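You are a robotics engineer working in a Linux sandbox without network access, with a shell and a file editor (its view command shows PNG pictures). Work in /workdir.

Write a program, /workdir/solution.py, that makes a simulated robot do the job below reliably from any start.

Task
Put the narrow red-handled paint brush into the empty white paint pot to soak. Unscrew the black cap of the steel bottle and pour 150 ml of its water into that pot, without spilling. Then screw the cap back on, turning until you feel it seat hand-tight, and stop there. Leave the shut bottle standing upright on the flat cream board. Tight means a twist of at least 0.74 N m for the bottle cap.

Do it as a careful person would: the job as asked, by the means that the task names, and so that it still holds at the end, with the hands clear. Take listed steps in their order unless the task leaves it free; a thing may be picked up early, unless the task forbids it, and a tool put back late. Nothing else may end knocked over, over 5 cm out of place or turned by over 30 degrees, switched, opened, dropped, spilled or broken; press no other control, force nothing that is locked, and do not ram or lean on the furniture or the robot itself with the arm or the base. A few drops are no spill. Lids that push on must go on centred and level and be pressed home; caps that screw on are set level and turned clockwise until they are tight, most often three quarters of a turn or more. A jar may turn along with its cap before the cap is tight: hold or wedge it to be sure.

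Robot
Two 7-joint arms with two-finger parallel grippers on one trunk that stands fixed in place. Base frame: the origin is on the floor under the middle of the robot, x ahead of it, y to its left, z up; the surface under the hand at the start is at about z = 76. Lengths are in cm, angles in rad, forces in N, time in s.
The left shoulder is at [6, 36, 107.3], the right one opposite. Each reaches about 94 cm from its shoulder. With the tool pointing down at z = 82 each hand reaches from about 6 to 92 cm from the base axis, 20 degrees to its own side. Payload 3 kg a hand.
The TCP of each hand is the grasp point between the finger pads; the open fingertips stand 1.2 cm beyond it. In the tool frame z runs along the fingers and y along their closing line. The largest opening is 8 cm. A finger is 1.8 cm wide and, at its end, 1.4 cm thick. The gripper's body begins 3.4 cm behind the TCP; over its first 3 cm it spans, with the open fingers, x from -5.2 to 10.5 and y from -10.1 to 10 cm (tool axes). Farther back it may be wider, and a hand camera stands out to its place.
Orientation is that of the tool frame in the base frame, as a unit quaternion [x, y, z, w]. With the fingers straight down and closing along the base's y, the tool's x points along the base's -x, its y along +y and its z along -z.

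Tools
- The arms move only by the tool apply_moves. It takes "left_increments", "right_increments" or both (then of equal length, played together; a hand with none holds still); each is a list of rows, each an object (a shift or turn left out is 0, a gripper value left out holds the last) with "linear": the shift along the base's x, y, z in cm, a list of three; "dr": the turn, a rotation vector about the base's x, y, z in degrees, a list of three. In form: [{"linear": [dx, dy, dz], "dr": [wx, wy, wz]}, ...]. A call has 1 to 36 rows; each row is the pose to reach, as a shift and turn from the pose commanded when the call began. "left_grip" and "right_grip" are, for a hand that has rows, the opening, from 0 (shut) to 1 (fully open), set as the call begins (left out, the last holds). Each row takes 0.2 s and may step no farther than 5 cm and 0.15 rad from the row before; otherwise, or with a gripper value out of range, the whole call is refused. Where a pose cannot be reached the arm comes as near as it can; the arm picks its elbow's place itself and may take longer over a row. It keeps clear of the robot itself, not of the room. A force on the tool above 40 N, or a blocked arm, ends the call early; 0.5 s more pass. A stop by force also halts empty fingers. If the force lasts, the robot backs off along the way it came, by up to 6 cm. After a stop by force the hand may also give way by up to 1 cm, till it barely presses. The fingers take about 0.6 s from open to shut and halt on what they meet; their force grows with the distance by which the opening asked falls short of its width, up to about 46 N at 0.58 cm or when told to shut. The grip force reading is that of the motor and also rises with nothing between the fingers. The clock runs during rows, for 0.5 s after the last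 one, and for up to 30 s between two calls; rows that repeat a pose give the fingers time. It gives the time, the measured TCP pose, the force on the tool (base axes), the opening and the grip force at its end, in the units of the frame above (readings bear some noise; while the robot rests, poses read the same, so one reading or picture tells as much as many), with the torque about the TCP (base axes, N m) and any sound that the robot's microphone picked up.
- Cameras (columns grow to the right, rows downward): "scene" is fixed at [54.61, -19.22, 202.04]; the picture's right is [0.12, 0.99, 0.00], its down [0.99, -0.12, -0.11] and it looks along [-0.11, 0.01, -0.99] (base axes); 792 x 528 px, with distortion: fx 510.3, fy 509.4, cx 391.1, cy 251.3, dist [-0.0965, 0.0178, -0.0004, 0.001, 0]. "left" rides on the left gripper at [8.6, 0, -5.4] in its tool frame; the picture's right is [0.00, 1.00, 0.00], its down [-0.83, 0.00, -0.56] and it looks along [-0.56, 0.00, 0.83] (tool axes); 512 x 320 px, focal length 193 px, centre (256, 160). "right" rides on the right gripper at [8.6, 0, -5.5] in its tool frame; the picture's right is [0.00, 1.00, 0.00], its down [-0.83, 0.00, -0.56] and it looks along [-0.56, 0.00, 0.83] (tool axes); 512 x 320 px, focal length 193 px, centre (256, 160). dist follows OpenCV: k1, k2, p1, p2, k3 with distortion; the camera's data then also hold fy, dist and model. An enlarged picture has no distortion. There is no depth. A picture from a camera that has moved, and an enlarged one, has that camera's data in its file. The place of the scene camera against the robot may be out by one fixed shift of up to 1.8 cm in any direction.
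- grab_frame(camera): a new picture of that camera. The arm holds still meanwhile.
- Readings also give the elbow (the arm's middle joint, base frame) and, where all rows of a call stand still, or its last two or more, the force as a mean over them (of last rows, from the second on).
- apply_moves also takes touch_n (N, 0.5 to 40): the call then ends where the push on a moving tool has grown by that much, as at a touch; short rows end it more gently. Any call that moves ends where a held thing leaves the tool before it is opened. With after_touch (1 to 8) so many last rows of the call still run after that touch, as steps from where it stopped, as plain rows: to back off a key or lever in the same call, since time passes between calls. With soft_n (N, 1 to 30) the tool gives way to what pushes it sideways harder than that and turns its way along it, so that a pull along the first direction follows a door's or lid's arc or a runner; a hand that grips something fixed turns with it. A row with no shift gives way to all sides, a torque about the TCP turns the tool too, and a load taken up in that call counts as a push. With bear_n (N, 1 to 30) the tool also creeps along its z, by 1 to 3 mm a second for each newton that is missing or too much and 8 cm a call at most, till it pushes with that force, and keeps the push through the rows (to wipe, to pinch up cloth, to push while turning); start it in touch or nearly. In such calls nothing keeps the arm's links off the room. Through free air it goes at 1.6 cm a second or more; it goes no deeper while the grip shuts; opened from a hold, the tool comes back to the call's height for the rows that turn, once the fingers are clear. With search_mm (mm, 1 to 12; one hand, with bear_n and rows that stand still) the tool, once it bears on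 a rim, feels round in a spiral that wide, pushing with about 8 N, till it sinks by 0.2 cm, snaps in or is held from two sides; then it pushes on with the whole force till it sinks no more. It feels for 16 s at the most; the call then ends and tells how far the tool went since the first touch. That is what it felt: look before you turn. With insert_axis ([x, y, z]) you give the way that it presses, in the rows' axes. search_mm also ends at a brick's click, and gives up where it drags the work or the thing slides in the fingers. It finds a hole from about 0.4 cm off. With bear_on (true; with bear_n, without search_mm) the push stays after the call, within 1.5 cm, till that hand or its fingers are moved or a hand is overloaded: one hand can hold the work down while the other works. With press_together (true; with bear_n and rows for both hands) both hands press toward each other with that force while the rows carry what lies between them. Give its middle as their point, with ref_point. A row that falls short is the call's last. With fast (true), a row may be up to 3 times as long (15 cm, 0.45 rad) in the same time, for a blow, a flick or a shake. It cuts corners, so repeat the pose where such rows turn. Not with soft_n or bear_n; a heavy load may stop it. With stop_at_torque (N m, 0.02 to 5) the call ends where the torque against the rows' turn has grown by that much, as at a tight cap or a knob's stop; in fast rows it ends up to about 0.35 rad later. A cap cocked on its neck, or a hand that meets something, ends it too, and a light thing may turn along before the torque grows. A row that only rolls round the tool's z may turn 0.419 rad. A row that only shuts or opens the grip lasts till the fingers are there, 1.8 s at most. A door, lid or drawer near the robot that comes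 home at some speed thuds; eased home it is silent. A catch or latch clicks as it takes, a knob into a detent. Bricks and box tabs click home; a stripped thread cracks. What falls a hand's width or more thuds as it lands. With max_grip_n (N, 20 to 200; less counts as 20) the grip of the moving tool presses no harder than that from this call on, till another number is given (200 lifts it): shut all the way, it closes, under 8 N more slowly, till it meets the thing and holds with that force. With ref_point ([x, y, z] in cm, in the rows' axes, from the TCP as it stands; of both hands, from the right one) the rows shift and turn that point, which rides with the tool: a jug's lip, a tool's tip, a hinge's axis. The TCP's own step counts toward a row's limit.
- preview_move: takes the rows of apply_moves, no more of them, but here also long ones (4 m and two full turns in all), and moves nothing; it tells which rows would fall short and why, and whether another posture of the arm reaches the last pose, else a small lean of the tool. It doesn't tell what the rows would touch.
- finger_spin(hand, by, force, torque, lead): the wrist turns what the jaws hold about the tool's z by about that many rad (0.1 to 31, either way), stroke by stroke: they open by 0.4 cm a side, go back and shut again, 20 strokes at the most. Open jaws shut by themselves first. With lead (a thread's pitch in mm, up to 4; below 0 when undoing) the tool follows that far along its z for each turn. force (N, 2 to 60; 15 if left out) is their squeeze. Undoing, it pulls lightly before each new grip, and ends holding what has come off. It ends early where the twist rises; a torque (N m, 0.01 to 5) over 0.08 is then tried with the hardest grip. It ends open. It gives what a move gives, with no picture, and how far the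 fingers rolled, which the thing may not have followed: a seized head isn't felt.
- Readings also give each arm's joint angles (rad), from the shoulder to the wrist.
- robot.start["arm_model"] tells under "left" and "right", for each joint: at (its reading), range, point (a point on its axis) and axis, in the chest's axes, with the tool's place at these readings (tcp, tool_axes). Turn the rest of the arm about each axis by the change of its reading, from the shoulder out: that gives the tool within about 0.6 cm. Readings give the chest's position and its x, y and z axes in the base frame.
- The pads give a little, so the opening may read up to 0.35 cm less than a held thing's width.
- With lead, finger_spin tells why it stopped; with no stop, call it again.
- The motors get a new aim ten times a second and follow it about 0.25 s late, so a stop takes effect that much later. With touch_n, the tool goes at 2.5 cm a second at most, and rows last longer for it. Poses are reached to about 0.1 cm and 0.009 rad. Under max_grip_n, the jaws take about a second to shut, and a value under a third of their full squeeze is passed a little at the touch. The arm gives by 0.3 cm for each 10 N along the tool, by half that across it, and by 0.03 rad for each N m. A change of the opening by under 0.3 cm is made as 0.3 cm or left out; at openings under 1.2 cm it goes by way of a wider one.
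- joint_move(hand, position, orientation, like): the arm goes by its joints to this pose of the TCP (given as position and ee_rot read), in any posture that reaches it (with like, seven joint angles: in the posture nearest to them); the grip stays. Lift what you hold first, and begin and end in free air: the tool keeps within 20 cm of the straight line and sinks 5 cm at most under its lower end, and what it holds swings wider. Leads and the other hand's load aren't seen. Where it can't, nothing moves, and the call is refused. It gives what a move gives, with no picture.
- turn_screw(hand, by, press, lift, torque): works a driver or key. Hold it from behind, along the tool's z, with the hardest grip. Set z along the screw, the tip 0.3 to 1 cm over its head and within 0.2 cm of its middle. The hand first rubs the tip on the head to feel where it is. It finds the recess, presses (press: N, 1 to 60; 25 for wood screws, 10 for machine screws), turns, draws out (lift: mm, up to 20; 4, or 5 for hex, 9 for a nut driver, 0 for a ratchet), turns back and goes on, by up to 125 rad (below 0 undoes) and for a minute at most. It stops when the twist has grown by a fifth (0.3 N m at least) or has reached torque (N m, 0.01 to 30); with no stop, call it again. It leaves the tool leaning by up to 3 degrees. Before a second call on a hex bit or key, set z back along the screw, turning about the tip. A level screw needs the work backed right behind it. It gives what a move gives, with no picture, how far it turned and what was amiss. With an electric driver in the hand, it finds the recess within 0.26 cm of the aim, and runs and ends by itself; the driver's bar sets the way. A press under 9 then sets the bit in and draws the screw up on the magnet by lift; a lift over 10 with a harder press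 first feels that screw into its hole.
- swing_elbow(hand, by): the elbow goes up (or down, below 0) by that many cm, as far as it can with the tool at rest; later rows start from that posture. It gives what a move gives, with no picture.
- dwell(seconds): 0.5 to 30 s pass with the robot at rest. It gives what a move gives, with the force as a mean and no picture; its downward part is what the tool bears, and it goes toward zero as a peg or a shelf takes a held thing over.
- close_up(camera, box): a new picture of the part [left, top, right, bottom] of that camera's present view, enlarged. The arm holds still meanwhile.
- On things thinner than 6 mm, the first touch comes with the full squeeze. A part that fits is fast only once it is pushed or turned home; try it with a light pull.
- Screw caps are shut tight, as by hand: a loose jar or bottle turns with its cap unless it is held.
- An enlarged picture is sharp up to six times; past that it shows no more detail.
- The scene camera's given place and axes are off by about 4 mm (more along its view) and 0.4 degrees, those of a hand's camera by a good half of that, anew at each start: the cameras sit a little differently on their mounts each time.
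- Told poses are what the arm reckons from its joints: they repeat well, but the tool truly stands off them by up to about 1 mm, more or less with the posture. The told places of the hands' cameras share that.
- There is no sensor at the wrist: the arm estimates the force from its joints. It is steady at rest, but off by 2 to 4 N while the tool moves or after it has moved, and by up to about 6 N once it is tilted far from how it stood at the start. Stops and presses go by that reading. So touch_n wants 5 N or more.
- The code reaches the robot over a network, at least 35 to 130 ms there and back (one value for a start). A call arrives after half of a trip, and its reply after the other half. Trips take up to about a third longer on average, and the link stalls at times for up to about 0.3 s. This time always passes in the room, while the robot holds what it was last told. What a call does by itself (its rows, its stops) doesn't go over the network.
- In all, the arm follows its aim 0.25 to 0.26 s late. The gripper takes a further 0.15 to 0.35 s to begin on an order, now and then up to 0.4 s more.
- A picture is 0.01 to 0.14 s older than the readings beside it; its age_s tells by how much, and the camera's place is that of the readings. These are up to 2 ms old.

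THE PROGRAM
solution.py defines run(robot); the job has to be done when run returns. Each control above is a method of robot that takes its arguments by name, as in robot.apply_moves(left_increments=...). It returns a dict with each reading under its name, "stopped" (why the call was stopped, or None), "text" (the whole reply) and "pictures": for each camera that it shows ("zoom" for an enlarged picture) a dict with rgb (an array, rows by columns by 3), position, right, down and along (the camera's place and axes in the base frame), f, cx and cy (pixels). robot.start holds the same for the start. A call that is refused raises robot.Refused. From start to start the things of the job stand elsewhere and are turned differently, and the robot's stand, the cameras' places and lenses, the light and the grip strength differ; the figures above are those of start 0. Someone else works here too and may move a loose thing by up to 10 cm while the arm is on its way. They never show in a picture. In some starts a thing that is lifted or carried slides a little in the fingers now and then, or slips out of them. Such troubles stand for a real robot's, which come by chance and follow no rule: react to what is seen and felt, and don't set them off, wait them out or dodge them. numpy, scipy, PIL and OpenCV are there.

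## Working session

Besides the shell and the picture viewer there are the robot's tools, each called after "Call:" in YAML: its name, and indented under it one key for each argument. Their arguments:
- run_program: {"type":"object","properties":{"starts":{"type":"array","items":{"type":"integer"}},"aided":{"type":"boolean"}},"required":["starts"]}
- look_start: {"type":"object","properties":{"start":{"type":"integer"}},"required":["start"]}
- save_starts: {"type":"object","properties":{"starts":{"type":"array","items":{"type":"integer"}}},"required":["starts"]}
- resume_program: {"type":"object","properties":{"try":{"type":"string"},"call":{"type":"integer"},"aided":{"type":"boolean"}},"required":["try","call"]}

Start 0 reads:
time: 0.0
left_position: [68.14, 9.8, 114.45]
left_ee_rot: [0.0, 1.0, 0.0, 0.0]
left_ft_force: [0.0, 0.0, 0.0]
left_moment: [0.0, 0.0, 0.0]
left_grip_width: 8.0
left_grip_force: 0.1
left_joint angles: [0.347, 0.38, 0.066, 1.363, -0.024, 1.398, 0.414]
left_elbow: [23.99, 28.89, 133.6]
right_position: [46.15, -40.22, 113.86]
right_ee_rot: [0.0, 1.0, 0.0, 0.0]
right_ft_force: [0.0, 0.0, 0.0]
right_moment: [0.0, 0.0, 0.0]
right_grip_width: 8.0
right_grip_force: 0.2
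right_joint angles: [-0.08, -0.485, -0.021, 2.382, -0.01, 1.244, -0.094]
right_elbow: [-1.41, -35.61, 139.09]
chest position: [-0.01, -0.0, 107.3]
chest axes: [[1.0, -0.0002, 0.0], [0.0002, 1.0, 0.0], [0.0, 0.0, 1.0]]
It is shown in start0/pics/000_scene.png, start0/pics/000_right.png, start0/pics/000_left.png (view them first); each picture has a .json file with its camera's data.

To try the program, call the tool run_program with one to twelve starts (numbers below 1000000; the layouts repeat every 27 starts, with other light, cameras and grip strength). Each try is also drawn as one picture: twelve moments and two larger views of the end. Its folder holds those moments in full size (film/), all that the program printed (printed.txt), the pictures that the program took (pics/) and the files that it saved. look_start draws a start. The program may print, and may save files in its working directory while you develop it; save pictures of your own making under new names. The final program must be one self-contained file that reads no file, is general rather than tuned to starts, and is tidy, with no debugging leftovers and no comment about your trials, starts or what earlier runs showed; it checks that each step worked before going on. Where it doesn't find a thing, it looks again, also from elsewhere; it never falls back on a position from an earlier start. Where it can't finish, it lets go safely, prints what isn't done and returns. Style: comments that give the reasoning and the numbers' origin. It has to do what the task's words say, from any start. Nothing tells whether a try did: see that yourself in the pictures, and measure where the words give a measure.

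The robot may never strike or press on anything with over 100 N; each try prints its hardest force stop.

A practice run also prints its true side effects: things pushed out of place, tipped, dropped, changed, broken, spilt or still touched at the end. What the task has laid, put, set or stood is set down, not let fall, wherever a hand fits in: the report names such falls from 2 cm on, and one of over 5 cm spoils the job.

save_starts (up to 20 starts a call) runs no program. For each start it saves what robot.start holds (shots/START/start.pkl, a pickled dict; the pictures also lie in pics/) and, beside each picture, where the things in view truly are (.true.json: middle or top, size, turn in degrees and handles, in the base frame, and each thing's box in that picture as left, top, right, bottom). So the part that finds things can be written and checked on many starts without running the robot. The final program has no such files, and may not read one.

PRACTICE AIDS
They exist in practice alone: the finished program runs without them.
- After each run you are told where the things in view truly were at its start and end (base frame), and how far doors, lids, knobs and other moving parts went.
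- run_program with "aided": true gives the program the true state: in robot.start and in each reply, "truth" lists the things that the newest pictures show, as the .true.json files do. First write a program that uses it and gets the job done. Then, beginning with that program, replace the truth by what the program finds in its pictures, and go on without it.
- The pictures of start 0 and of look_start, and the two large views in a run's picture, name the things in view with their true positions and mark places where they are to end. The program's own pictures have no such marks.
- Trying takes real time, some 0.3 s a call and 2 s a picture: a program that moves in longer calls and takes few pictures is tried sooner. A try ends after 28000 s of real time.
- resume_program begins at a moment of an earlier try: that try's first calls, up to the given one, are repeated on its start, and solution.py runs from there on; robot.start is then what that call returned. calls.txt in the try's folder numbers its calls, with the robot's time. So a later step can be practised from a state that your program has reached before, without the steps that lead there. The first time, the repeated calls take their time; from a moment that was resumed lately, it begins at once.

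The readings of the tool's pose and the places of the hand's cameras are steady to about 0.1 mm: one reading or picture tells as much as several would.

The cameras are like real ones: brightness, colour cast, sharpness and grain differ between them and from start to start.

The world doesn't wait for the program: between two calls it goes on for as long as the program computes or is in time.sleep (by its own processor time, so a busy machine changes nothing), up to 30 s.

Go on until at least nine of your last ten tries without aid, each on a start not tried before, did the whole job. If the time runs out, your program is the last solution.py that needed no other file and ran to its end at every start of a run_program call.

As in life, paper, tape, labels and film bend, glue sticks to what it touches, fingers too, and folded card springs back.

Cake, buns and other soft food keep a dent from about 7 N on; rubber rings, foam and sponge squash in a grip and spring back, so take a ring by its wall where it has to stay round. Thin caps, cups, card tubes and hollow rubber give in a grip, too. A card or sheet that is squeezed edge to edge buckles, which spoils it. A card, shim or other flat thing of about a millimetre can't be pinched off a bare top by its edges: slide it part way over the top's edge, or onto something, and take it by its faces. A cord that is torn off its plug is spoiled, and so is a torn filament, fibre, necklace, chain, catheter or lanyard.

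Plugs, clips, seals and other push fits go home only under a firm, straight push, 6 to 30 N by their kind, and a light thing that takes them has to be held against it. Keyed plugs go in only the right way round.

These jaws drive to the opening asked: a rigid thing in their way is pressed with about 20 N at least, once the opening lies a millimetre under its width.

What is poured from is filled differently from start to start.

```bash
cd /workdir; ls -laR . | head -50; nproc; free -g; python3 -c "import numpy, scipy, cv2, PIL; print(numpy.__version__, scipy.__version__, cv2.__version__, PIL.__version__)"; python3 --version
```

```text
.:
total 16
drwxr-xr-x  4 agent agent 4096 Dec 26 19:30 .
drwxr-xr-x 22 root  root  4096 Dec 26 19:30 ..
drwxr-xr-x  2 agent agent 4096 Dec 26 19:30 pics
drwxr-xr-x  3 agent agent 4096 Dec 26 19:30 start0

./pics:
total 8
drwxr-xr-x 2 agent agent 4096 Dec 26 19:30 .
drwxr-xr-x 4 agent agent 4096 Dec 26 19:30 ..

./start0:
total 12
drwxr-xr-x 3 agent agent 4096 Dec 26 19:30 .
drwxr-xr-x 4 agent agent 4096 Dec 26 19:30 ..
drwxr-xr-x 2 agent agent 4096 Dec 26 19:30 pics

./start0/pics:
total 988
drwxr-xr-x 2 agent agent   4096 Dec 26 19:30 .
drwxr-xr-x 3 agent agent   4096 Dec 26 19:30 ..
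-rw-r--r-- 1 agent agent    191 Jan  1  1970 000_left.json
-rw-r--r-- 1 agent agent 189610 Jan  1  1970 000_left.png
-rw-r--r-- 1 agent agent    191 Jan  1  1970 000_right.json
-rw-r--r-- 1 agent agent 212718 Jan  1  1970 000_right.png
-rw-r--r-- 1 agent agent    274 Jan  1  1970 000_scene.json
-rw-r--r-- 1 agent agent 582571 Jan  1  1970 000_scene.png
2
               total        used        free      shared  buff/cache   available
Mem:               3           0           3           0           0           3
Swap:              0           0           0
2.3.5 1.16.1 4.12.0 12.3.0
Python 3.13.15
```

View /workdir/start0/pics/000_scene.png

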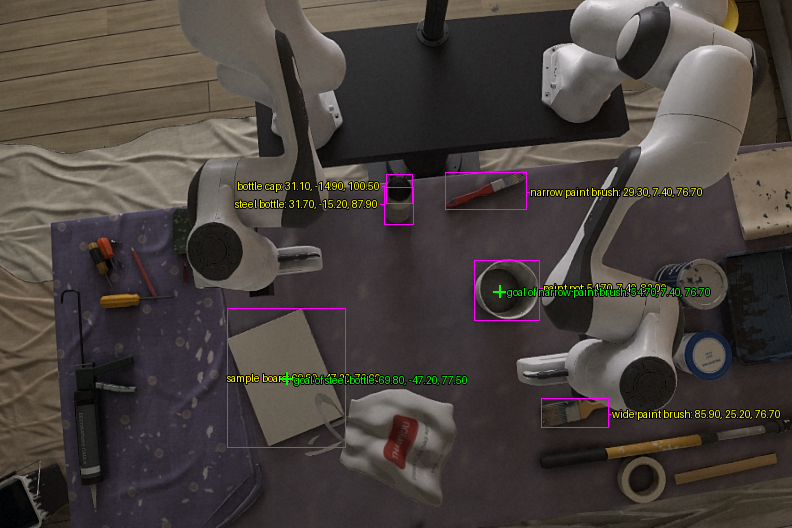

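View /workdir/start0/pics/000_right.png

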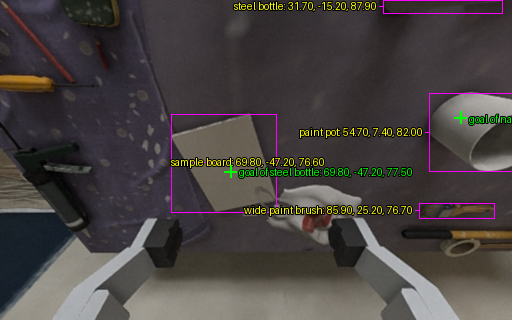

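View /workdir/start0/pics/000_left.png

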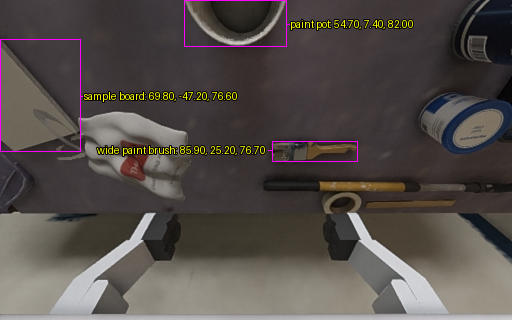

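Call:
save_starts:
  starts: [0,1,2,3,4,5,6,7,8,9,10,11,12,13,14,15,16,17,18,19]

```text
shots/0: start.pkl, pics/000_scene.true.json, pics/000_right.true.json, pics/000_left.true.json
shots/1: start.pkl, pics/000_scene.true.json, pics/000_right.true.json, pics/000_left.true.json
shots/2: start.pkl, pics/000_scene.true.json, pics/000_right.true.json, pics/000_left.true.json
shots/3: start.pkl, pics/000_scene.true.json, pics/000_right.true.json, pics/000_left.true.json
shots/4: start.pkl, pics/000_scene.true.json, pics/000_right.true.json, pics/000_left.true.json
shots/5: start.pkl, pics/000_scene.true.json, pics/000_right.true.json, pics/000_left.true.json
shots/6: start.pkl, pics/000_scene.true.json, pics/000_right.true.json, pics/000_left.true.json
shots/7: start.pkl, pics/000_scene.true.json, pics/000_right.true.json, pics/000_left.true.json
shots/8: start.pkl, pics/000_scene.true.json, pics/000_right.true.json, pics/000_left.true.json
shots/9: start.pkl, pics/000_scene.true.json, pics/000_right.true.json, pics/000_left.true.json
shots/10: start.pkl, pics/000_scene.true.json, pics/000_right.true.json, pics/000_left.true.json
shots/11: start.pkl, pics/000_scene.true.json, pics/000_right.true.json, pics/000_left.true.json
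shots/12: start.pkl, pics/000_scene.true.json, pics/000_right.true.json, pics/000_left.true.json
shots/13: start.pkl, pics/000_scene.true.json, pics/000_right.true.json, pics/000_left.true.json
shots/14: start.pkl, pics/000_scene.true.json, pics/000_right.true.json, pics/000_left.true.json
shots/15: start.pkl, pics/000_scene.true.json, pics/000_right.true.json, pics/000_left.true.json
shots/16: start.pkl, pics/000_scene.true.json, pics/000_right.true.json, pics/000_left.true.json
shots/17: start.pkl, pics/000_scene.true.json, pics/000_right.true.json, pics/000_left.true.json
shots/18: start.pkl, pics/000_scene.true.json, pics/000_right.true.json, pics/000_left.true.json
shots/19: start.pkl, pics/000_scene.true.json, pics/000_right.true.json, pics/000_left.true.json
```

```bash
cd /workdir; cat start0/pics/*.json; echo; ls -R shots | head -30
```

```text
{"position": [59.51, 9.74, 119.71], "right": [-0.0009, 1.0, -0.0001], "down": [0.8272, 0.0008, 0.562], "along": [0.562, 0.0005, -0.8272], "f": 192.9, "cx": 256.0, "cy": 160.0, "age_s": 0.049}{"position": [37.49, -40.14, 119.41], "right": [0.0, 1.0, 0.0002], "down": [0.8276, -0.0001, 0.5613], "along": [0.5613, 0.0002, -0.8276], "f": 192.9, "cx": 256.0, "cy": 160.0, "age_s": 0.046}{"position": [54.61, -19.22, 202.04], "right": [0.1159, 0.9933, 0.0], "down": [0.9876, -0.1153, -0.1062], "along": [-0.1054, 0.0123, -0.9943], "f": 510.3, "cx": 391.1, "cy": 251.3, "fy": 509.4, "dist": [-0.0965, 0.0178, -0.0004, 0.001, 0], "model": "radial", "age_s": 0.098}
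shots:
0
1
10
11
12
13
14
15
16
17
18
19
2
3
4
5
6
7
8
9

shots/0:
pics
start.pkl

shots/0/pics:
000_left.json
000_left.png
000_left.true.json
```

```bash
cd /workdir; cat shots/0/pics/000_scene.true.json; echo; cat shots/1/pics/000_scene.true.json; echo; python3 -c "
import pickle
d=pickle.load(open('shots/0/start.pkl','rb'))
for k,v in d.items():
    if k=='pictures':
        for c,p in v.items(): print(c,{a:(b if a!='rgb' else b.shape) for a,b in p.items()})
    else: print(k,repr(v))
"
```

```text
{"time_s": 0.0, "things": [{"name": "narrow paint brush", "centre": [29.3, 7.4, 76.7], "size": [21.7, 2.6, 1.5], "yaw": 105.0, "tilt": 0, "foot_top_z": [76.0, 77.5], "box": [445, 172, 526, 209]}, {"name": "paint pot", "centre": [54.7, 7.4, 82.0], "size": [13.6, 13.3, 12.0], "yaw": 52.0, "tilt": 0, "foot_top_z": [76.0, 88.0], "box": [474, 260, 539, 320]}, {"name": "steel bottle", "centre": [31.7, -15.2, 87.9], "size": [6.6, 6.6, 23.8], "yaw": 153.0, "tilt": 0, "foot_top_z": [76.0, 99.8], "box": [384, 187, 413, 224]}, {"name": "sample board", "centre": [69.8, -47.2, 76.6], "size": [20.0, 28.0, 1.2], "yaw": 106.0, "tilt": 0, "foot_top_z": [76.0, 77.2], "box": [227, 308, 345, 447]}, {"name": "bottle cap", "centre": [31.1, -14.9, 100.5], "size": [6.4, 5.1, 4.6], "yaw": 153.0, "tilt": 0, "foot_top_z": [98.2, 102.8], "box": [386, 174, 412, 203]}, {"name": "wide paint brush", "centre": [85.9, 25.2, 76.7], "size": [21.7, 5.1, 1.5], "yaw": -86.0, "tilt": 0, "foot_top_z": [76.0, 77.5], "box": [541, 398, 608, 427]}]}
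{"time_s": 0.0, "things": [{"name": "narrow paint brush", "centre": [28.1, 25.1, 76.7], "size": [21.7, 2.6, 1.5], "yaw": -109.0, "tilt": 0, "foot_top_z": [76.0, 77.5], "box": [234, 203, 258, 285]}, {"name": "paint pot", "centre": [65.8, 27.5, 82.0], "size": [13.6, 13.3, 12.0], "yaw": 106.0, "tilt": 0, "foot_top_z": [76.0, 88.0], "box": [333, 111, 389, 177]}, {"name": "steel bottle", "centre": [40.2, -16.6, 87.9], "size": [6.6, 6.6, 23.8], "yaw": -128.0, "tilt": 0, "foot_top_z": [76.0, 99.8], "box": [361, 335, 386, 365]}, {"name": "sample board", "centre": [61.0, -38.5, 76.6], "size": [20.0, 28.0, 1.2], "yaw": 16.0, "tilt": 0, "foot_top_z": [76.0, 77.2], "box": [430, 342, 573, 451]}, {"name": "bottle cap", "centre": [39.8, -17.1, 100.5], "size": [6.4, 5.1, 4.6], "yaw": -128.0, "tilt": 0, "foot_top_z": [98.2, 102.8], "box": [362, 336, 385, 362]}, {"name": "tin lid", "centre": [59.0, 53.0, 88.8], "size": [11.8, 11.8, 0.6], "yaw": -75.0, "tilt": 0, "foot_top_z": [88.5, 89.1]}]}
stopped None
text 'time: 0.0\nleft_position: [68.14, 9.8, 114.45]\nleft_ee_rot: [0.0, 1.0, 0.0, 0.0]\nleft_ft_force: [0.0, 0.0, 0.0]\nleft_moment: [0.0, 0.0, 0.0]\nleft_grip_width: 8.0\nleft_grip_force: 0.1\nleft_joint angles: [0.347, 0.38, 0.066, 1.363, -0.024, 1.398, 0.414]\nleft_elbow: [23.99, 28.89, 133.6]\nright_position: [46.15, -40.22, 113.86]\nright_ee_rot: [0.0, 1.0, 0.0, 0.0]\nright_ft_force: [0.0, 0.0, 0.0]\nright_moment: [0.0, 0.0, 0.0]\nright_grip_width: 8.0\nright_grip_force: 0.2\nright_joint angles: [-0.08, -0.485, -0.021, 2.382, -0.01, 1.244, -0.094]\nright_elbow: [-1.41, -35.61, 139.09]\nchest position: [-0.01, -0.0, 107.3]\nchest axes: [[1.0, -0.0002, 0.0], [0.0002, 1.0, 0.0], [0.0, 0.0, 1.0]]'
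time 0.0
left_position [68.14, 9.8, 114.45]
left_ee_rot [0.0, 1.0, 0.0, 0.0]
left_ft_force [0.0, 0.0, 0.0]
left_moment [0.0, 0.0, 0.0]
left_grip_width 8.0
left_grip_force 0.1
left_joint angles [0.347, 0.38, 0.066, 1.363, -0.024, 1.398, 0.414]
left_elbow [23.99, 28.89, 133.6]
right_position [46.15, -40.22, 113.86]
right_ee_rot [0.0, 1.0, 0.0, 0.0]
right_ft_force [0.0, 0.0, 0.0]
right_moment [0.0, 0.0, 0.0]
right_grip_width 8.0
right_grip_force 0.2
right_joint angles [-0.08, -0.485, -0.021, 2.382, -0.01, 1.244, -0.094]
right_elbow [-1.41, -35.61, 139.09]
chest position [-0.01, -0.0, 107.3]
chest axes [[1.0, -0.0002, 0.0], [0.0002, 1.0, 0.0], [0.0, 0.0, 1.0]]
scene {'position': array([ 54.61, -19.22, 202.04]), 'right': array([0.1159, 0.9933, 0.    ]), 'down': array([ 0.9876, -0.1153, -0.1062]), 'along': array([-0.1054,  0.0123, -0.9943]), 'f': 510.3, 'cx': 391.1, 'cy': 251.3, 'fy': 509.4, 'dist': array([-0.0965,  0.0178, -0.0004,  0.001 ,  0.    ]), 'model': 'radial', 'age_s': 0.098, 'rgb': (528, 792, 3)}
right {'position': array([ 37.49, -40.14, 119.41]), 'right': array([0.e+00, 1.e+00, 2.e-04]), 'down': array([ 8.276e-01, -1.000e-04,  5.613e-01]), 'along': array([ 5.613e-01,  2.000e-04, -8.276e-01]), 'f': 192.9, 'cx': 256.0, 'cy': 160.0, 'age_s': 0.046, 'rgb': (320, 512, 3)}
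left {'position': array([ 59.51,   9.74, 119.71]), 'right': array([-9.e-04,  1.e+00, -1.e-04]), 'down': array([8.272e-01, 8.000e-04, 5.620e-01]), 'along': array([ 5.620e-01,  5.000e-04, -8.272e-01]), 'f': 192.9, 'cx': 256.0, 'cy': 160.0, 'age_s': 0.049, 'rgb': (320, 512, 3)}
arm_model {'left': {'at': [0.34715, 0.38048, 0.06597, 1.3631, -0.02478, 1.39818, 0.41329], 'range': [[-2.86234, 2.86234], [-1.72788, 1.72788], [-2.86234, 2.86234], [0.10472, 3.03687], [-2.86234, 2.86234], [-0.57596, 3.12414], [-3.64774, 2.07694]], 'point': [[6.0, 36.0, 0.0], [6.0, 36.0, 0.0], [17.04, 32.01, 29.34], [24.04, 28.9, 26.28], [60.07, 13.34, 27.83], [60.07, 13.34, 27.83], [68.14, 9.81, 17.14]], 'axis': [[0.0, 0.0, -1.0], [0.3402, 0.9404, 0.0], [-0.3492, 0.1263, -0.9285], [0.3971, 0.9175, -0.0245], [-0.9025, 0.3952, 0.1712], [0.4011, 0.916, -0.0001], [-0.0005, 0.0003, 1.0]], 'slides': [False, False, False, False, False, False, False], 'tcp': [68.14, 9.81, 7.14], 'tool_axes': [[-1.0, -0.0005, -0.0005], [-0.0005, 1.0, -0.0003], [0.0005, -0.0003, -1.0]]}, 'right': {'at': [-0.07959, -0.4845, -0.02147, 2.38255, -0.01047, 1.2439, -0.09477], 'range': [[-2.86234, 2.86234], [-1.72788, 1.72788], [-2.86234, 2.86234], [0.10472, 3.03687], [-2.86234, 2.86234], [-0.57596, 3.12414], [-3.64774, 2.07694]], 'point': [[6.0, -36.0, 0.0], [6.0, -36.0, 0.0], [-8.67, -34.83, 27.96], [-1.41, -35.59, 31.81], [37.42, -39.38, 27.27], [37.42, -39.38, 27.27], [46.17, -40.22, 16.56]], 'axis': [[0.0, 0.0, 1.0], [0.0795, 0.9968, 0.0], [-0.4643, 0.037, 0.8849], [0.0984, 0.9951, 0.01], [0.9426, -0.09, -0.3216], [0.0951, 0.9955, 0.0001], [-0.0005, 0.0001, -1.0]], 'slides': [False, False, False, False, False, False, False], 'tcp': [46.17, -40.22, 6.56], 'tool_axes': [[-1.0, 0.0005, 0.0005], [0.0005, 1.0, 0.0001], [-0.0005, 0.0001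, -1.0]]}}
```

Call:
save_starts:
  starts: [20,21,22,23,24,25,26,27,28,29,30,31,32,33,34,35,36,37,38,39]

```text
shots/20: start.pkl, pics/000_scene.true.json, pics/000_right.true.json, pics/000_left.true.json
shots/21: start.pkl, pics/000_scene.true.json, pics/000_right.true.json, pics/000_left.true.json
shots/22: start.pkl, pics/000_scene.true.json, pics/000_right.true.json, pics/000_left.true.json
shots/23: start.pkl, pics/000_scene.true.json, pics/000_right.true.json, pics/000_left.true.json
shots/24: start.pkl, pics/000_scene.true.json, pics/000_right.true.json, pics/000_left.true.json
shots/25: start.pkl, pics/000_scene.true.json, pics/000_right.true.json, pics/000_left.true.json
shots/26: start.pkl, pics/000_scene.true.json, pics/000_right.true.json, pics/000_left.true.json
shots/27: start.pkl, pics/000_scene.true.json, pics/000_right.true.json, pics/000_left.true.json
shots/28: start.pkl, pics/000_scene.true.json, pics/000_right.true.json, pics/000_left.true.json
shots/29: start.pkl, pics/000_scene.true.json, pics/000_right.true.json, pics/000_left.true.json
shots/30: start.pkl, pics/000_scene.true.json, pics/000_right.true.json, pics/000_left.true.json
shots/31: start.pkl, pics/000_scene.true.json, pics/000_right.true.json, pics/000_left.true.json
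shots/32: start.pkl, pics/000_scene.true.json, pics/000_right.true.json, pics/000_left.true.json
shots/33: start.pkl, pics/000_scene.true.json, pics/000_right.true.json, pics/000_left.true.json
shots/34: start.pkl, pics/000_scene.true.json, pics/000_right.true.json, pics/000_left.true.json
shots/35: start.pkl, pics/000_scene.true.json, pics/000_right.true.json, pics/000_left.true.json
shots/36: start.pkl, pics/000_scene.true.json, pics/000_right.true.json, pics/000_left.true.json
shots/37: start.pkl, pics/000_scene.true.json, pics/000_right.true.json, pics/000_left.true.json
shots/38: start.pkl, pics/000_scene.true.json, pics/000_right.true.json, pics/000_left.true.json
shots/39: start.pkl, pics/000_scene.true.json, pics/000_right.true.json, pics/000_left.true.json
```

```bash
mkdir -p /workdir/dev; cd /workdir; cat > dev/lst.py <<'E'
import pickle, json, numpy as np, glob
from PIL import Image, ImageDraw
for s in range(40):
    d=pickle.load(open(f'shots/{s}/start.pkl','rb'))
    T={}
    for c in ('scene','left','right'):
        for t in json.load(open(f'shots/{s}/pics/000_{c}.true.json'))['things']:
            T.setdefault(t['name'],t)
    p=d['pictures']['scene']
    print(s,'L',d['left_position'],'R',d['right_position'],'cam',p['position'],p['along'],p['f'],p['rgb'].shape, d['chest position'])
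    for n,t in T.items(): print('    ',n,t['centre'],t['size'],t['yaw'])
for k in range(0,40,6):
    W=Image.new('RGB',(792*2,528*3))
    for i in range(6):
        s=k+i
        if s>=40: break
        d=pickle.load(open(f'shots/{s}/start.pkl','rb'))
        im=Image.fromarray(d['pictures']['scene']['rgb'])
        ImageDraw.Draw(im).text((5,5),str(s),fill=(255,255,0))
        W.paste(im,((i%2)*792,(i//2)*528))
    W.save(f'dev/sheet{k//6}.png')
E
python3 dev/lst.py
```

```text
0 L [68.14, 9.8, 114.45] R [46.15, -40.22, 113.86] cam [ 54.61 -19.22 202.04] [-0.1054  0.0123 -0.9943] 510.3 (528, 792, 3) [-0.01, -0.0, 107.3]
     narrow paint brush [29.3, 7.4, 76.7] [21.7, 2.6, 1.5] 105.0
     paint pot [54.7, 7.4, 82.0] [13.6, 13.3, 12.0] 52.0
     steel bottle [31.7, -15.2, 87.9] [6.6, 6.6, 23.8] 153.0
     sample board [69.8, -47.2, 76.6] [20.0, 28.0, 1.2] 106.0
     bottle cap [31.1, -14.9, 100.5] [6.4, 5.1, 4.6] 153.0
     wide paint brush [85.9, 25.2, 76.7] [21.7, 5.1, 1.5] -86.0
1 L [53.31, 25.22, 117.76] R [62.95, -24.75, 120.5] cam [ 40.13 -22.06 202.76] [ 0.1226  0.1761 -0.9767] 523.9 (528, 792, 3) [-0.01, -0.0, 107.29]
     narrow paint brush [28.1, 25.1, 76.7] [21.7, 2.6, 1.5] -109.0
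     paint pot [65.8, 27.5, 82.0] [13.6, 13.3, 12.0] 106.0
     steel bottle [40.2, -16.6, 87.9] [6.6, 6.6, 23.8] -128.0
     sample board [61.0, -38.5, 76.6] [20.0, 28.0, 1.2] 16.0
     bottle cap [39.8, -17.1, 100.5] [6.4, 5.1, 4.6] -128.0
     tin lid [59.0, 53.0, 88.8] [11.8, 11.8, 0.6] -75.0
2 L [54.17, 18.54, 113.35] R [54.42, -22.11, 122.08] cam [ -3.84   1.45 192.42] [ 0.3295 -0.0195 -0.9439] 675.6 (528, 792, 3) [-0.01, -0.01, 107.32]
     narrow paint brush [46.7, 30.7, 76.7] [21.7, 2.6, 1.5] -146.0
     paint pot [47.4, 7.8, 82.0] [13.6, 13.3, 12.0] 4.0
     steel bottle [25.3, -7.7, 87.9] [6.6, 6.6, 23.8] 32.0
     sample board [50.0, -30.4, 76.6] [20.0, 28.0, 1.2] 110.0
     tin lid [54.0, 48.0, 88.8] [11.8, 11.8, 0.6] -75.0
     bottle cap [25.8, -7.4, 100.5] [6.4, 5.1, 4.6] 32.0
     wide paint brush [77.5, 24.6, 76.7] [21.7, 5.1, 1.5] -86.0
     navy paint tin [54.0, 48.0, 82.2] [11.2, 11.2, 12.5] -75.0
     lid [71.0, 49.0, 84.8] [11.8, 11.8, 1.0] -80.0
3 L [56.28, 18.64, 113.74] R [59.64, -23.09, 114.79] cam [ -1.79 -10.26 184.82] [ 0.4212  0.0927 -0.9022] 638.8 (528, 792, 3) [-0.0, -0.0, 107.31]
     narrow paint brush [34.6, 36.4, 76.7] [21.7, 2.6, 1.5] -7.0
     paint pot [54.4, 12.6, 82.0] [13.6, 13.3, 12.0] -113.0
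     steel bottle [35.3, -13.9, 87.9] [6.6, 6.6, 23.8] 32.0
     sample board [32.4, -34.1, 76.6] [20.0, 28.0, 1.2] -69.0
     bottle cap [35.8, -13.6, 100.5] [6.4, 5.1, 4.6] 32.0
     tin lid [54.0, 53.0, 88.8] [11.8, 11.8, 0.6] -75.0
     wide paint brush [77.9, 29.6, 76.7] [21.7, 5.1, 1.5] -86.0Traceback (most recent call last):
  File "/workdir/dev/lst.py", line 11, in <module>
    for n,t in T.items(): print('    ',n,t['centre'],t['size'],t['yaw'])
                                                     ~^^^^^^^^
KeyError: 'size'
```

```bash
cd /workdir; sed -i "s/for n,t in T.items(): print('    ',n,t\['centre'\],t\['size'\],t\['yaw'\])/print('      ','; '.join(f\"{n[:9]} {t.get('centre')} {t.get('yaw')}\" for n,t in T.items() if n in ('narrow paint brush','paint pot','steel bottle','sample board')))/" dev/lst.py; python3 dev/lst.py; python3 - <<'E'
import json,glob
S={}
for f in glob.glob('shots/*/pics/*.true.json'):
    for t in json.load(open(f))['things']:
        S.setdefault(t['name'],set()).add(str(t.get('size'))+str(t.get('foot_top_z'))+str(sorted(t.keys())))
for k,v in S.items(): print(k,v)
E
```

```text
0 L [68.14, 9.8, 114.45] R [46.15, -40.22, 113.86] cam [ 54.61 -19.22 202.04] [-0.1054  0.0123 -0.9943] 510.3 (528, 792, 3) [-0.01, -0.0, 107.3]
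       narrow pa [29.3, 7.4, 76.7] 105.0; paint pot [54.7, 7.4, 82.0] 52.0; steel bot [31.7, -15.2, 87.9] 153.0; sample bo [69.8, -47.2, 76.6] 106.0
1 L [53.31, 25.22, 117.76] R [62.95, -24.75, 120.5] cam [ 40.13 -22.06 202.76] [ 0.1226  0.1761 -0.9767] 523.9 (528, 792, 3) [-0.01, -0.0, 107.29]
       narrow pa [28.1, 25.1, 76.7] -109.0; paint pot [65.8, 27.5, 82.0] 106.0; steel bot [40.2, -16.6, 87.9] -128.0; sample bo [61.0, -38.5, 76.6] 16.0
2 L [54.17, 18.54, 113.35] R [54.42, -22.11, 122.08] cam [ -3.84   1.45 192.42] [ 0.3295 -0.0195 -0.9439] 675.6 (528, 792, 3) [-0.01, -0.01, 107.32]
       narrow pa [46.7, 30.7, 76.7] -146.0; paint pot [47.4, 7.8, 82.0] 4.0; steel bot [25.3, -7.7, 87.9] 32.0; sample bo [50.0, -30.4, 76.6] 110.0
3 L [56.28, 18.64, 113.74] R [59.64, -23.09, 114.79] cam [ -1.79 -10.26 184.82] [ 0.4212  0.0927 -0.9022] 638.8 (528, 792, 3) [-0.0, -0.0, 107.31]
       narrow pa [34.6, 36.4, 76.7] -7.0; paint pot [54.4, 12.6, 82.0] -113.0; steel bot [35.3, -13.9, 87.9] 32.0; sample bo [32.4, -34.1, 76.6] -69.0
4 L [44.89, 51.84, 113.26] R [45.55, -51.13, 122.85] cam [ 37.69  -2.94 211.57] [ 0.276  -0.216  -0.9365] 675.6 (528, 792, 3) [-0.01, 0.01, 107.29]
       narrow pa [82.2, -1.6, 76.7] 161.0; paint pot [87.4, -25.3, 82.0] 18.0; steel bot [69.2, -30.5, 87.9] 38.0; sample bo [79.2, -62.8, 76.6] -35.0
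5 L [57.4, 10.48, 115.95] R [44.98, -25.88, 123.32] cam [  0.92 -74.93 161.95] [ 0.4745  0.5835 -0.659 ] 571.7 (528, 792, 3) [-0.0, 0.01, 107.3]
       narrow pa [29.8, -1.5, 76.7] 7.0; paint pot [55.5, 13.8, 82.0] -60.0; steel bot [49.5, -14.0, 87.9] 73.0; sample bo [43.8, -36.6, 76.6] -110.0
6 L [59.2, 17.79, 116.71] R [45.6, -27.47, 113.57] cam [ 60.45 -26.13 189.57] [-0.0082  0.1545 -0.988 ] 503.4 (528, 792, 3) [-0.0, 0.01, 107.29]
       narrow pa [58.8, 22.6, 76.7] -154.0; paint pot [73.7, 3.9, 82.0] -45.0; steel bot [64.8, -13.6, 87.9] -47.0; sample bo [62.1, -36.8, 76.6] 168.0
7 L [64.68, 25.67, 113.1] R [64.45, -21.97, 116.74] cam [ 18.61 -34.12 194.85] [ 0.1837  0.3156 -0.9309] 531.8 (528, 792, 3) [-0.01, 0.02, 107.31]
       narrow pa [28.1, 24.8, 76.7] -100.0; paint pot [42.4, 17.9, 82.0] -87.0; steel bot [27.5, -2.6, 87.9] -102.0; sample bo [41.4, -40.2, 76.6] -51.0
8 L [49.34, 38.27, 118.67] R [61.69, -12.77, 119.04] cam [ 23.54  19.77 187.96] [ 0.185  -0.235  -0.9542] 642.3 (528, 792, 3) [0.0, -0.01, 107.3]
       narrow pa [29.9, 4.9, 76.7] 76.0; paint pot [63.4, 23.0, 82.0] -81.0; steel bot [42.1, 17.8, 87.9] -124.0; sample bo [38.5, -30.1, 76.6] -152.0
9 L [61.19, 22.56, 117.83] R [59.45, -36.8, 120.51] cam [ 19.21  -3.45 197.87] [ 0.1279 -0.0343 -0.9912] 631.0 (528, 792, 3) [-0.02, 0.01, 107.29]
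       narrow pa [27.9, -0.6, 76.7] -2.0; paint pot [45.5, 27.9, 82.0] -75.0; steel bot [58.9, -11.3, 87.9] -11.0; sample bo [45.2, -43.7, 76.6] -87.0
10 L [59.84, 32.78, 120.09] R [55.73, -25.87, 122.02] cam [ 21.83   1.33 192.26] [ 0.1645 -0.0629 -0.9844] 516.9 (528, 792, 3) [0.01, -0.01, 107.31]
       narrow pa [37.1, 29.6, 76.7] -33.0; paint pot [67.2, 19.7, 82.0] -1.0; steel bot [41.7, -8.0, 87.9] 83.0; sample bo [50.8, -34.6, 76.6] -81.0
11 L [47.24, 11.2, 123.64] R [45.48, -25.11, 120.7] cam [ 72.71  -4.12 196.81] [-0.2838 -0.0781 -0.9557] 675.6 (528, 792, 3) [-0.0, -0.0, 107.32]
       narrow pa [38.7, 28.5, 76.7] -69.0; paint pot [51.0, 5.9, 82.0] -1.0; steel bot [54.1, -10.1, 87.9] 69.0; sample bo [45.3, -44.6, 76.6] 152.0
12 L [44.07, 31.99, 118.62] R [59.83, -13.92, 120.57] cam [ 70.54  -5.76 196.79] [-0.3094  0.0304 -0.9505] 593.8 (528, 792, 3) [0.01, -0.0, 107.3]
       narrow pa [36.0, 20.9, 76.7] 49.0; paint pot [53.4, 31.6, 82.0] -94.0; steel bot [29.3, 1.0, 87.9] 55.0; sample bo [51.1, -38.6, 76.6] -144.0
13 L [53.51, 37.26, 114.48] R [50.41, -12.7, 118.47] cam [ 10.56  15.69 193.51] [ 0.1996 -0.1832 -0.9626] 541.7 (528, 792, 3) [-0.01, 0.02, 107.31]
       narrow pa [28.2, 23.5, 76.7] -115.0; paint pot [44.6, 22.1, 82.0] 167.0; steel bot [57.1, 6.0, 87.9] 162.0; sample bo [43.1, -35.1, 76.6] -40.0
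14 L [50.57, 24.45, 119.31] R [54.46, -20.33, 121.5] cam [ 23.23 -11.07 199.97] [ 0.0878  0.0509 -0.9948] 659.5 (528, 792, 3) [0.0, -0.0, 107.3]
       narrow pa [28.1, -3.2, 76.7] -113.0; paint pot [39.6, 27.7, 82.0] 105.0; steel bot [56.1, -6.8, 87.9] 63.0; sample bo [52.1, -37.3, 76.6] -168.0
15 L [48.71, 23.57, 122.1] R [55.59, -23.03, 120.17] cam [  5.11 -15.51 185.68] [ 0.3085  0.169  -0.9361] 532.8 (528, 792, 3) [0.01, 0.0, 107.31]
       narrow pa [42.7, 23.6, 76.7] -152.0; paint pot [56.8, 7.0, 82.0] 162.0; steel bot [22.8, -3.6, 87.9] 56.0; sample bo [45.9, -21.2, 76.6] -97.0
16 L [61.72, 24.18, 123.08] R [63.21, -21.94, 121.05] cam [ 12.33   8.5  199.19] [ 0.2275 -0.0748 -0.9709] 675.6 (528, 792, 3) [-0.01, -0.02, 107.29]
       narrow pa [35.5, 41.5, 76.7] -35.0; paint pot [34.4, 14.5, 82.0] -161.0; steel bot [59.1, -6.0, 87.9] -166.0; sample bo [59.6, -30.7, 76.6] -179.0
17 L [62.73, 26.28, 115.95] R [50.18, -23.27, 121.42] cam [ 22.32  -3.2  194.91] [ 1.198e-01 -1.000e-04 -9.928e-01] 671.8 (528, 792, 3) [-0.01, 0.0, 107.32]
       narrow pa [31.1, 4.4, 76.7] -75.0; paint pot [57.7, 21.2, 82.0] -104.0; steel bot [49.8, -12.7, 87.9] -136.0; sample bo [43.0, -41.0, 76.6] 49.0
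18 L [61.83, 9.9, 121.07] R [44.02, -32.57, 123.01] cam [ 49.57 -33.64 201.32] [-0.0359  0.1663 -0.9854] 455.5 (528, 792, 3) [-0.01, -0.0, 107.3]
       narrow pa [49.2, 27.7, 76.7] -104.0; paint pot [50.0, 5.2, 82.0] 172.0; steel bot [64.2, -16.9, 87.9] -59.0; sample bo [56.4, -46.5, 76.6] 127.0
19 L [48.54, 35.85, 119.55] R [59.57, -7.29, 122.55] cam [ 11.18   0.92 177.8 ] [ 0.3054  0.114  -0.9454] 569.7 (528, 792, 3) [-0.0, 0.01, 107.27]
       narrow pa [38.8, 11.4, 76.7] 165.0; paint pot [48.0, 35.7, 82.0] 73.0; steel bot [65.5, 5.6, 87.9] -139.0; sample bo [39.6, -8.0, 76.6] -105.0
20 L [58.01, 22.9, 114.31] R [53.89, -23.17, 120.35] cam [ 13.15  -0.61 183.87] [ 0.2233 -0.1072 -0.9688] 575.8 (528, 792, 3) [0.02, 0.0, 107.29]
       narrow pa [38.7, 17.5, 76.7] -135.0; paint pot [63.3, 9.4, 82.0] -80.0; steel bot [35.8, 0.8, 87.9] -121.0; sample bo [43.1, -39.9, 76.6] -178.0
21 L [47.55, 39.5, 118.54] R [58.79, 1.14, 115.69] cam [  9.34   4.72 181.97] [ 0.3593 -0.0341 -0.9326] 586.3 (528, 792, 3) [-0.02, -0.0, 107.29]
       narrow pa [37.4, 35.6, 76.7] -178.0; paint pot [63.8, 28.6, 82.0] -32.0; steel bot [37.2, 16.1, 87.9] 169.0; sample bo [47.3, -19.8, 76.6] 105.0
22 L [65.58, 17.63, 121.15] R [48.96, -29.65, 115.2] cam [ 82.64 -13.02 219.61] [-0.2994 -0.0368 -0.9534] 675.6 (528, 792, 3) [-0.0, -0.0, 107.3]
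       narrow pa [32.7, -9.1, 76.7] 85.0; paint pot [67.1, -10.4, 82.0] 21.0; steel bot [43.0, 10.2, 87.9] -53.0; sample bo [42.6, -43.3, 76.6] 108.0
23 L [60.52, 33.76, 120.2] R [60.02, -29.67, 115.23] cam [ 29.39   7.5  187.03] [ 0.0531 -0.0848 -0.995 ] 621.1 (528, 792, 3) [-0.0, -0.01, 107.29]
       narrow pa [51.1, 28.6, 76.7] -142.0; paint pot [36.8, 9.7, 82.0] 11.0; steel bot [59.9, -5.9, 87.9] 20.0; sample bo [36.6, -19.3, 76.6] 160.0
24 L [36.01, 39.74, 118.7] R [52.77, 1.58, 116.22] cam [ 63.95   7.7  198.27] [-0.2315 -0.0692 -0.9704] 583.8 (528, 792, 3) [-0.01, 0.01, 107.29]
       narrow pa [30.9, 30.2, 76.7] 137.0; paint pot [58.8, 38.5, 82.0] -47.0; steel bot [28.2, 9.8, 87.9] 77.0; sample bo [52.0, -27.1, 76.6] -51.0
25 L [53.5, 31.71, 122.97] R [61.07, -22.45, 115.73] cam [ 19.77  -0.29 186.87] [ 0.2314  0.017  -0.9727] 643.7 (528, 792, 3) [-0.01, -0.0, 107.3]
       narrow pa [36.7, 27.1, 76.7] -109.0; paint pot [55.0, 22.1, 82.0] 176.0; steel bot [64.8, -8.8, 87.9] -154.0; sample bo [40.6, -19.2, 76.6] 37.0
26 L [58.46, 33.52, 120.99] R [62.16, -17.2, 120.87] cam [  9.55  12.98 190.8 ] [ 0.2324 -0.084  -0.969 ] 512.5 (528, 792, 3) [0.0, 0.01, 107.29]
       narrow pa [24.9, 23.6, 76.7] -91.0; paint pot [42.5, 28.6, 82.0] 126.0; steel bot [51.1, -8.6, 87.9] -88.0; sample bo [34.1, -40.3, 76.6] 87.0
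27 L [60.32, 7.83, 119.04] R [51.8, -31.48, 120.84] cam [ 59.19  -8.79 200.8 ] [-0.1482 -0.1024 -0.9836] 644.9 (528, 792, 3) [-0.0, 0.0, 107.3]
       narrow pa [29.3, 7.4, 76.7] 105.0; paint pot [54.7, 7.4, 82.0] 52.0; steel bot [31.7, -15.2, 87.9] 153.0; sample bo [69.8, -47.2, 76.6] 106.0
28 L [60.59, 22.45, 117.54] R [64.45, -23.96, 117.41] cam [ 54.83 -43.64 196.48] [-0.0326  0.3049 -0.9518] 471.8 (528, 792, 3) [-0.01, -0.01, 107.29]
       narrow pa [28.1, 25.1, 76.7] -109.0; paint pot [65.8, 27.5, 82.0] 106.0; steel bot [40.2, -16.6, 87.9] -128.0; sample bo [61.0, -38.5, 76.6] 16.0
29 L [60.24, 29.68, 120.27] R [51.63, -20.75, 115.83] cam [ 12.54 -23.36 194.86] [ 0.2974  0.2031 -0.9329] 522.3 (528, 792, 3) [-0.01, 0.01, 107.3]
       narrow pa [46.7, 30.7, 76.7] -146.0; paint pot [47.4, 7.8, 82.0] 4.0; steel bot [25.3, -7.7, 87.9] 32.0; sample bo [50.0, -30.4, 76.6] 110.0
30 L [48.21, 23.26, 114.82] R [55.79, -29.78, 113.46] cam [ 22.84  -9.03 191.71] [ 0.1527  0.0483 -0.9871] 619.7 (528, 792, 3) [-0.01, 0.0, 107.31]
       narrow pa [34.6, 36.4, 76.7] -7.0; paint pot [54.4, 12.6, 82.0] -113.0; steel bot [35.3, -13.9, 87.9] 32.0; sample bo [32.4, -34.1, 76.6] -69.0
31 L [48.23, 4.98, 118.81] R [43.29, -35.37, 121.85] cam [ 66.66 -42.55 197.31] [ 0.0811  0.0915 -0.9925] 647.5 (528, 792, 3) [-0.02, -0.0, 107.3]
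       narrow pa [82.2, -1.6, 76.7] 161.0; paint pot [87.4, -25.3, 82.0] 18.0; steel bot [69.2, -30.5, 87.9] 38.0; sample bo [79.2, -62.8, 76.6] -35.0
32 L [65.86, 14.81, 117.67] R [42.66, -32.11, 113.82] cam [  2.23  -5.01 184.84] [ 0.3476 -0.0221 -0.9374] 603.1 (528, 792, 3) [-0.01, -0.0, 107.29]
       narrow pa [29.8, -1.5, 76.7] 7.0; paint pot [55.5, 13.8, 82.0] -60.0; steel bot [49.5, -14.0, 87.9] 73.0; sample bo [43.8, -36.6, 76.6] -110.0
33 L [64.25, 17.41, 118.49] R [50.22, -26.09, 123.62] cam [ 65.59 -15.12 192.13] [-0.0616  0.0907 -0.994 ] 478.3 (528, 792, 3) [0.01, -0.01, 107.3]
       narrow pa [58.8, 22.6, 76.7] -154.0; paint pot [73.7, 3.9, 82.0] -45.0; steel bot [64.8, -13.6, 87.9] -47.0; sample bo [62.1, -36.8, 76.6] 168.0
34 L [51.42, 19.63, 118.77] R [62.22, -17.59, 116.75] cam [ 55.34 -17.27 196.47] [-0.1697  0.082  -0.9821] 552.2 (528, 792, 3) [0.01, 0.01, 107.28]
       narrow pa [28.1, 24.8, 76.7] -100.0; paint pot [42.4, 17.9, 82.0] -87.0; steel bot [27.5, -2.6, 87.9] -102.0; sample bo [41.4, -40.2, 76.6] -51.0
35 L [45.27, 33.01, 123.42] R [51.75, -8.09, 123.44] cam [ 18.5    7.24 224.5 ] [ 0.1379 -0.0742 -0.9877] 675.6 (528, 792, 3) [-0.0, 0.01, 107.31]
       narrow pa [29.9, 4.9, 76.7] 76.0; paint pot [63.4, 23.0, 82.0] -81.0; steel bot [42.1, 17.8, 87.9] -124.0; sample bo [38.5, -30.1, 76.6] -153.0
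36 L [52.3, 15.9, 122.84] R [57.01, -22.8, 116.4] cam [ 46.6  -14.56 199.06] [-0.0253  0.0357 -0.999 ] 498.2 (528, 792, 3) [-0.01, -0.0, 107.31]
       narrow pa [27.9, -0.6, 76.7] -2.0; paint pot [45.5, 27.9, 82.0] -75.0; steel bot [58.9, -11.3, 87.9] -11.0; sample bo [45.2, -43.7, 76.6] -87.0
37 L [58.82, 28.48, 121.67] R [49.0, -22.83, 117.65] cam [ 68.63  -8.17 191.07] [-0.2732  0.0608 -0.96  ] 585.8 (528, 792, 3) [0.01, 0.01, 107.29]
       narrow pa [37.1, 29.6, 76.7] -33.0; paint pot [67.2, 19.7, 82.0] -1.0; steel bot [41.7, -8.0, 87.9] 83.0; sample bo [50.8, -34.6, 76.6] -81.0
38 L [55.5, 16.22, 113.22] R [48.71, -32.49, 116.0] cam [ 35.08 -34.49 198.93] [ 0.0143  0.1966 -0.9804] 491.6 (528, 792, 3) [0.0, 0.0, 107.31]
       narrow pa [38.7, 28.5, 76.7] -69.0; paint pot [51.0, 5.9, 82.0] -1.0; steel bot [54.1, -10.1, 87.9] 69.0; sample bo [45.3, -44.6, 76.6] 152.0
39 L [48.91, 30.98, 116.87] R [52.17, -13.33, 115.29] cam [ 28.95 -26.66 200.9 ] [ 0.1162  0.1573 -0.9807] 571.3 (528, 792, 3) [-0.01, -0.01, 107.3]
       narrow pa [36.0, 20.9, 76.7] 49.0; paint pot [53.4, 31.6, 82.0] -94.0; steel bot [29.3, 1.0, 87.9] 55.0; sample bo [51.1, -38.6, 76.6] -144.0
narrow paint brush {"[21.7, 2.6, 1.5][76.0, 77.5]['box', 'centre', 'foot_top_z', 'name', 'size', 'tilt', 'yaw']", "[21.7, 2.6, 1.5][76.0, 77.5]['centre', 'foot_top_z', 'name', 'size', 'tilt', 'yaw']"}
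paint pot {"[13.6, 13.3, 12.0][76.0, 88.0]['box', 'centre', 'foot_top_z', 'name', 'size', 'tilt', 'yaw']", "[13.6, 13.3, 12.0][76.0, 88.0]['centre', 'foot_top_z', 'name', 'size', 'tilt', 'yaw']"}
steel bottle {"[6.6, 6.6, 23.8][76.0, 99.8]['centre', 'foot_top_z', 'name', 'size', 'tilt', 'yaw']", "[6.6, 6.6, 23.8][76.0, 99.8]['box', 'centre', 'foot_top_z', 'name', 'size', 'tilt', 'yaw']"}
sample board {"[20.0, 28.0, 1.2][76.0, 77.2]['centre', 'foot_top_z', 'name', 'size', 'tilt', 'yaw']", "[20.0, 28.0, 1.2][76.0, 77.2]['box', 'centre', 'foot_top_z', 'name', 'size', 'tilt', 'yaw']"}
bottle cap {"[6.4, 5.1, 4.6][98.2, 102.8]['centre', 'foot_top_z', 'name', 'size', 'tilt', 'yaw']", "[6.4, 5.1, 4.6][98.2, 102.8]['box', 'centre', 'foot_top_z', 'name', 'size', 'tilt', 'yaw']"}
tin lid {"[11.8, 11.8, 0.6][88.5, 89.1]['box', 'centre', 'foot_top_z', 'name', 'size', 'tilt', 'yaw']", "[11.8, 11.8, 0.6][88.5, 89.1]['centre', 'foot_top_z', 'name', 'size', 'tilt', 'yaw']"}
wide paint brush {"[21.7, 5.1, 1.5][76.0, 77.5]['box', 'centre', 'foot_top_z', 'name', 'size', 'tilt', 'yaw']"}
carrier bag {"NoneNone['box', 'centre', 'corners', 'name', 'top_z']"}
navy paint tin {"[11.2, 11.2, 12.5][76.0, 88.5]['box', 'centre', 'foot_top_z', 'name', 'size', 'tilt', 'yaw']", "[11.2, 11.2, 12.5][76.0, 88.5]['centre', 'foot_top_z', 'name', 'size', 'tilt', 'yaw']"}
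lid {"[11.8, 11.8, 1.0][84.3, 85.3]['centre', 'foot_top_z', 'name', 'size', 'tilt', 'yaw']", "[11.8, 11.8, 1.0][84.3, 85.3]['box', 'centre', 'foot_top_z', 'name', 'size', 'tilt', 'yaw']"}
wall filler tub {"[11.0, 11.0, 8.9][76.0, 84.9]['centre', 'foot_top_z', 'name', 'size', 'tilt', 'yaw']", "[11.0, 11.0, 8.9][76.0, 84.9]['box', 'centre', 'foot_top_z', 'name', 'size', 'tilt', 'yaw']"}
```

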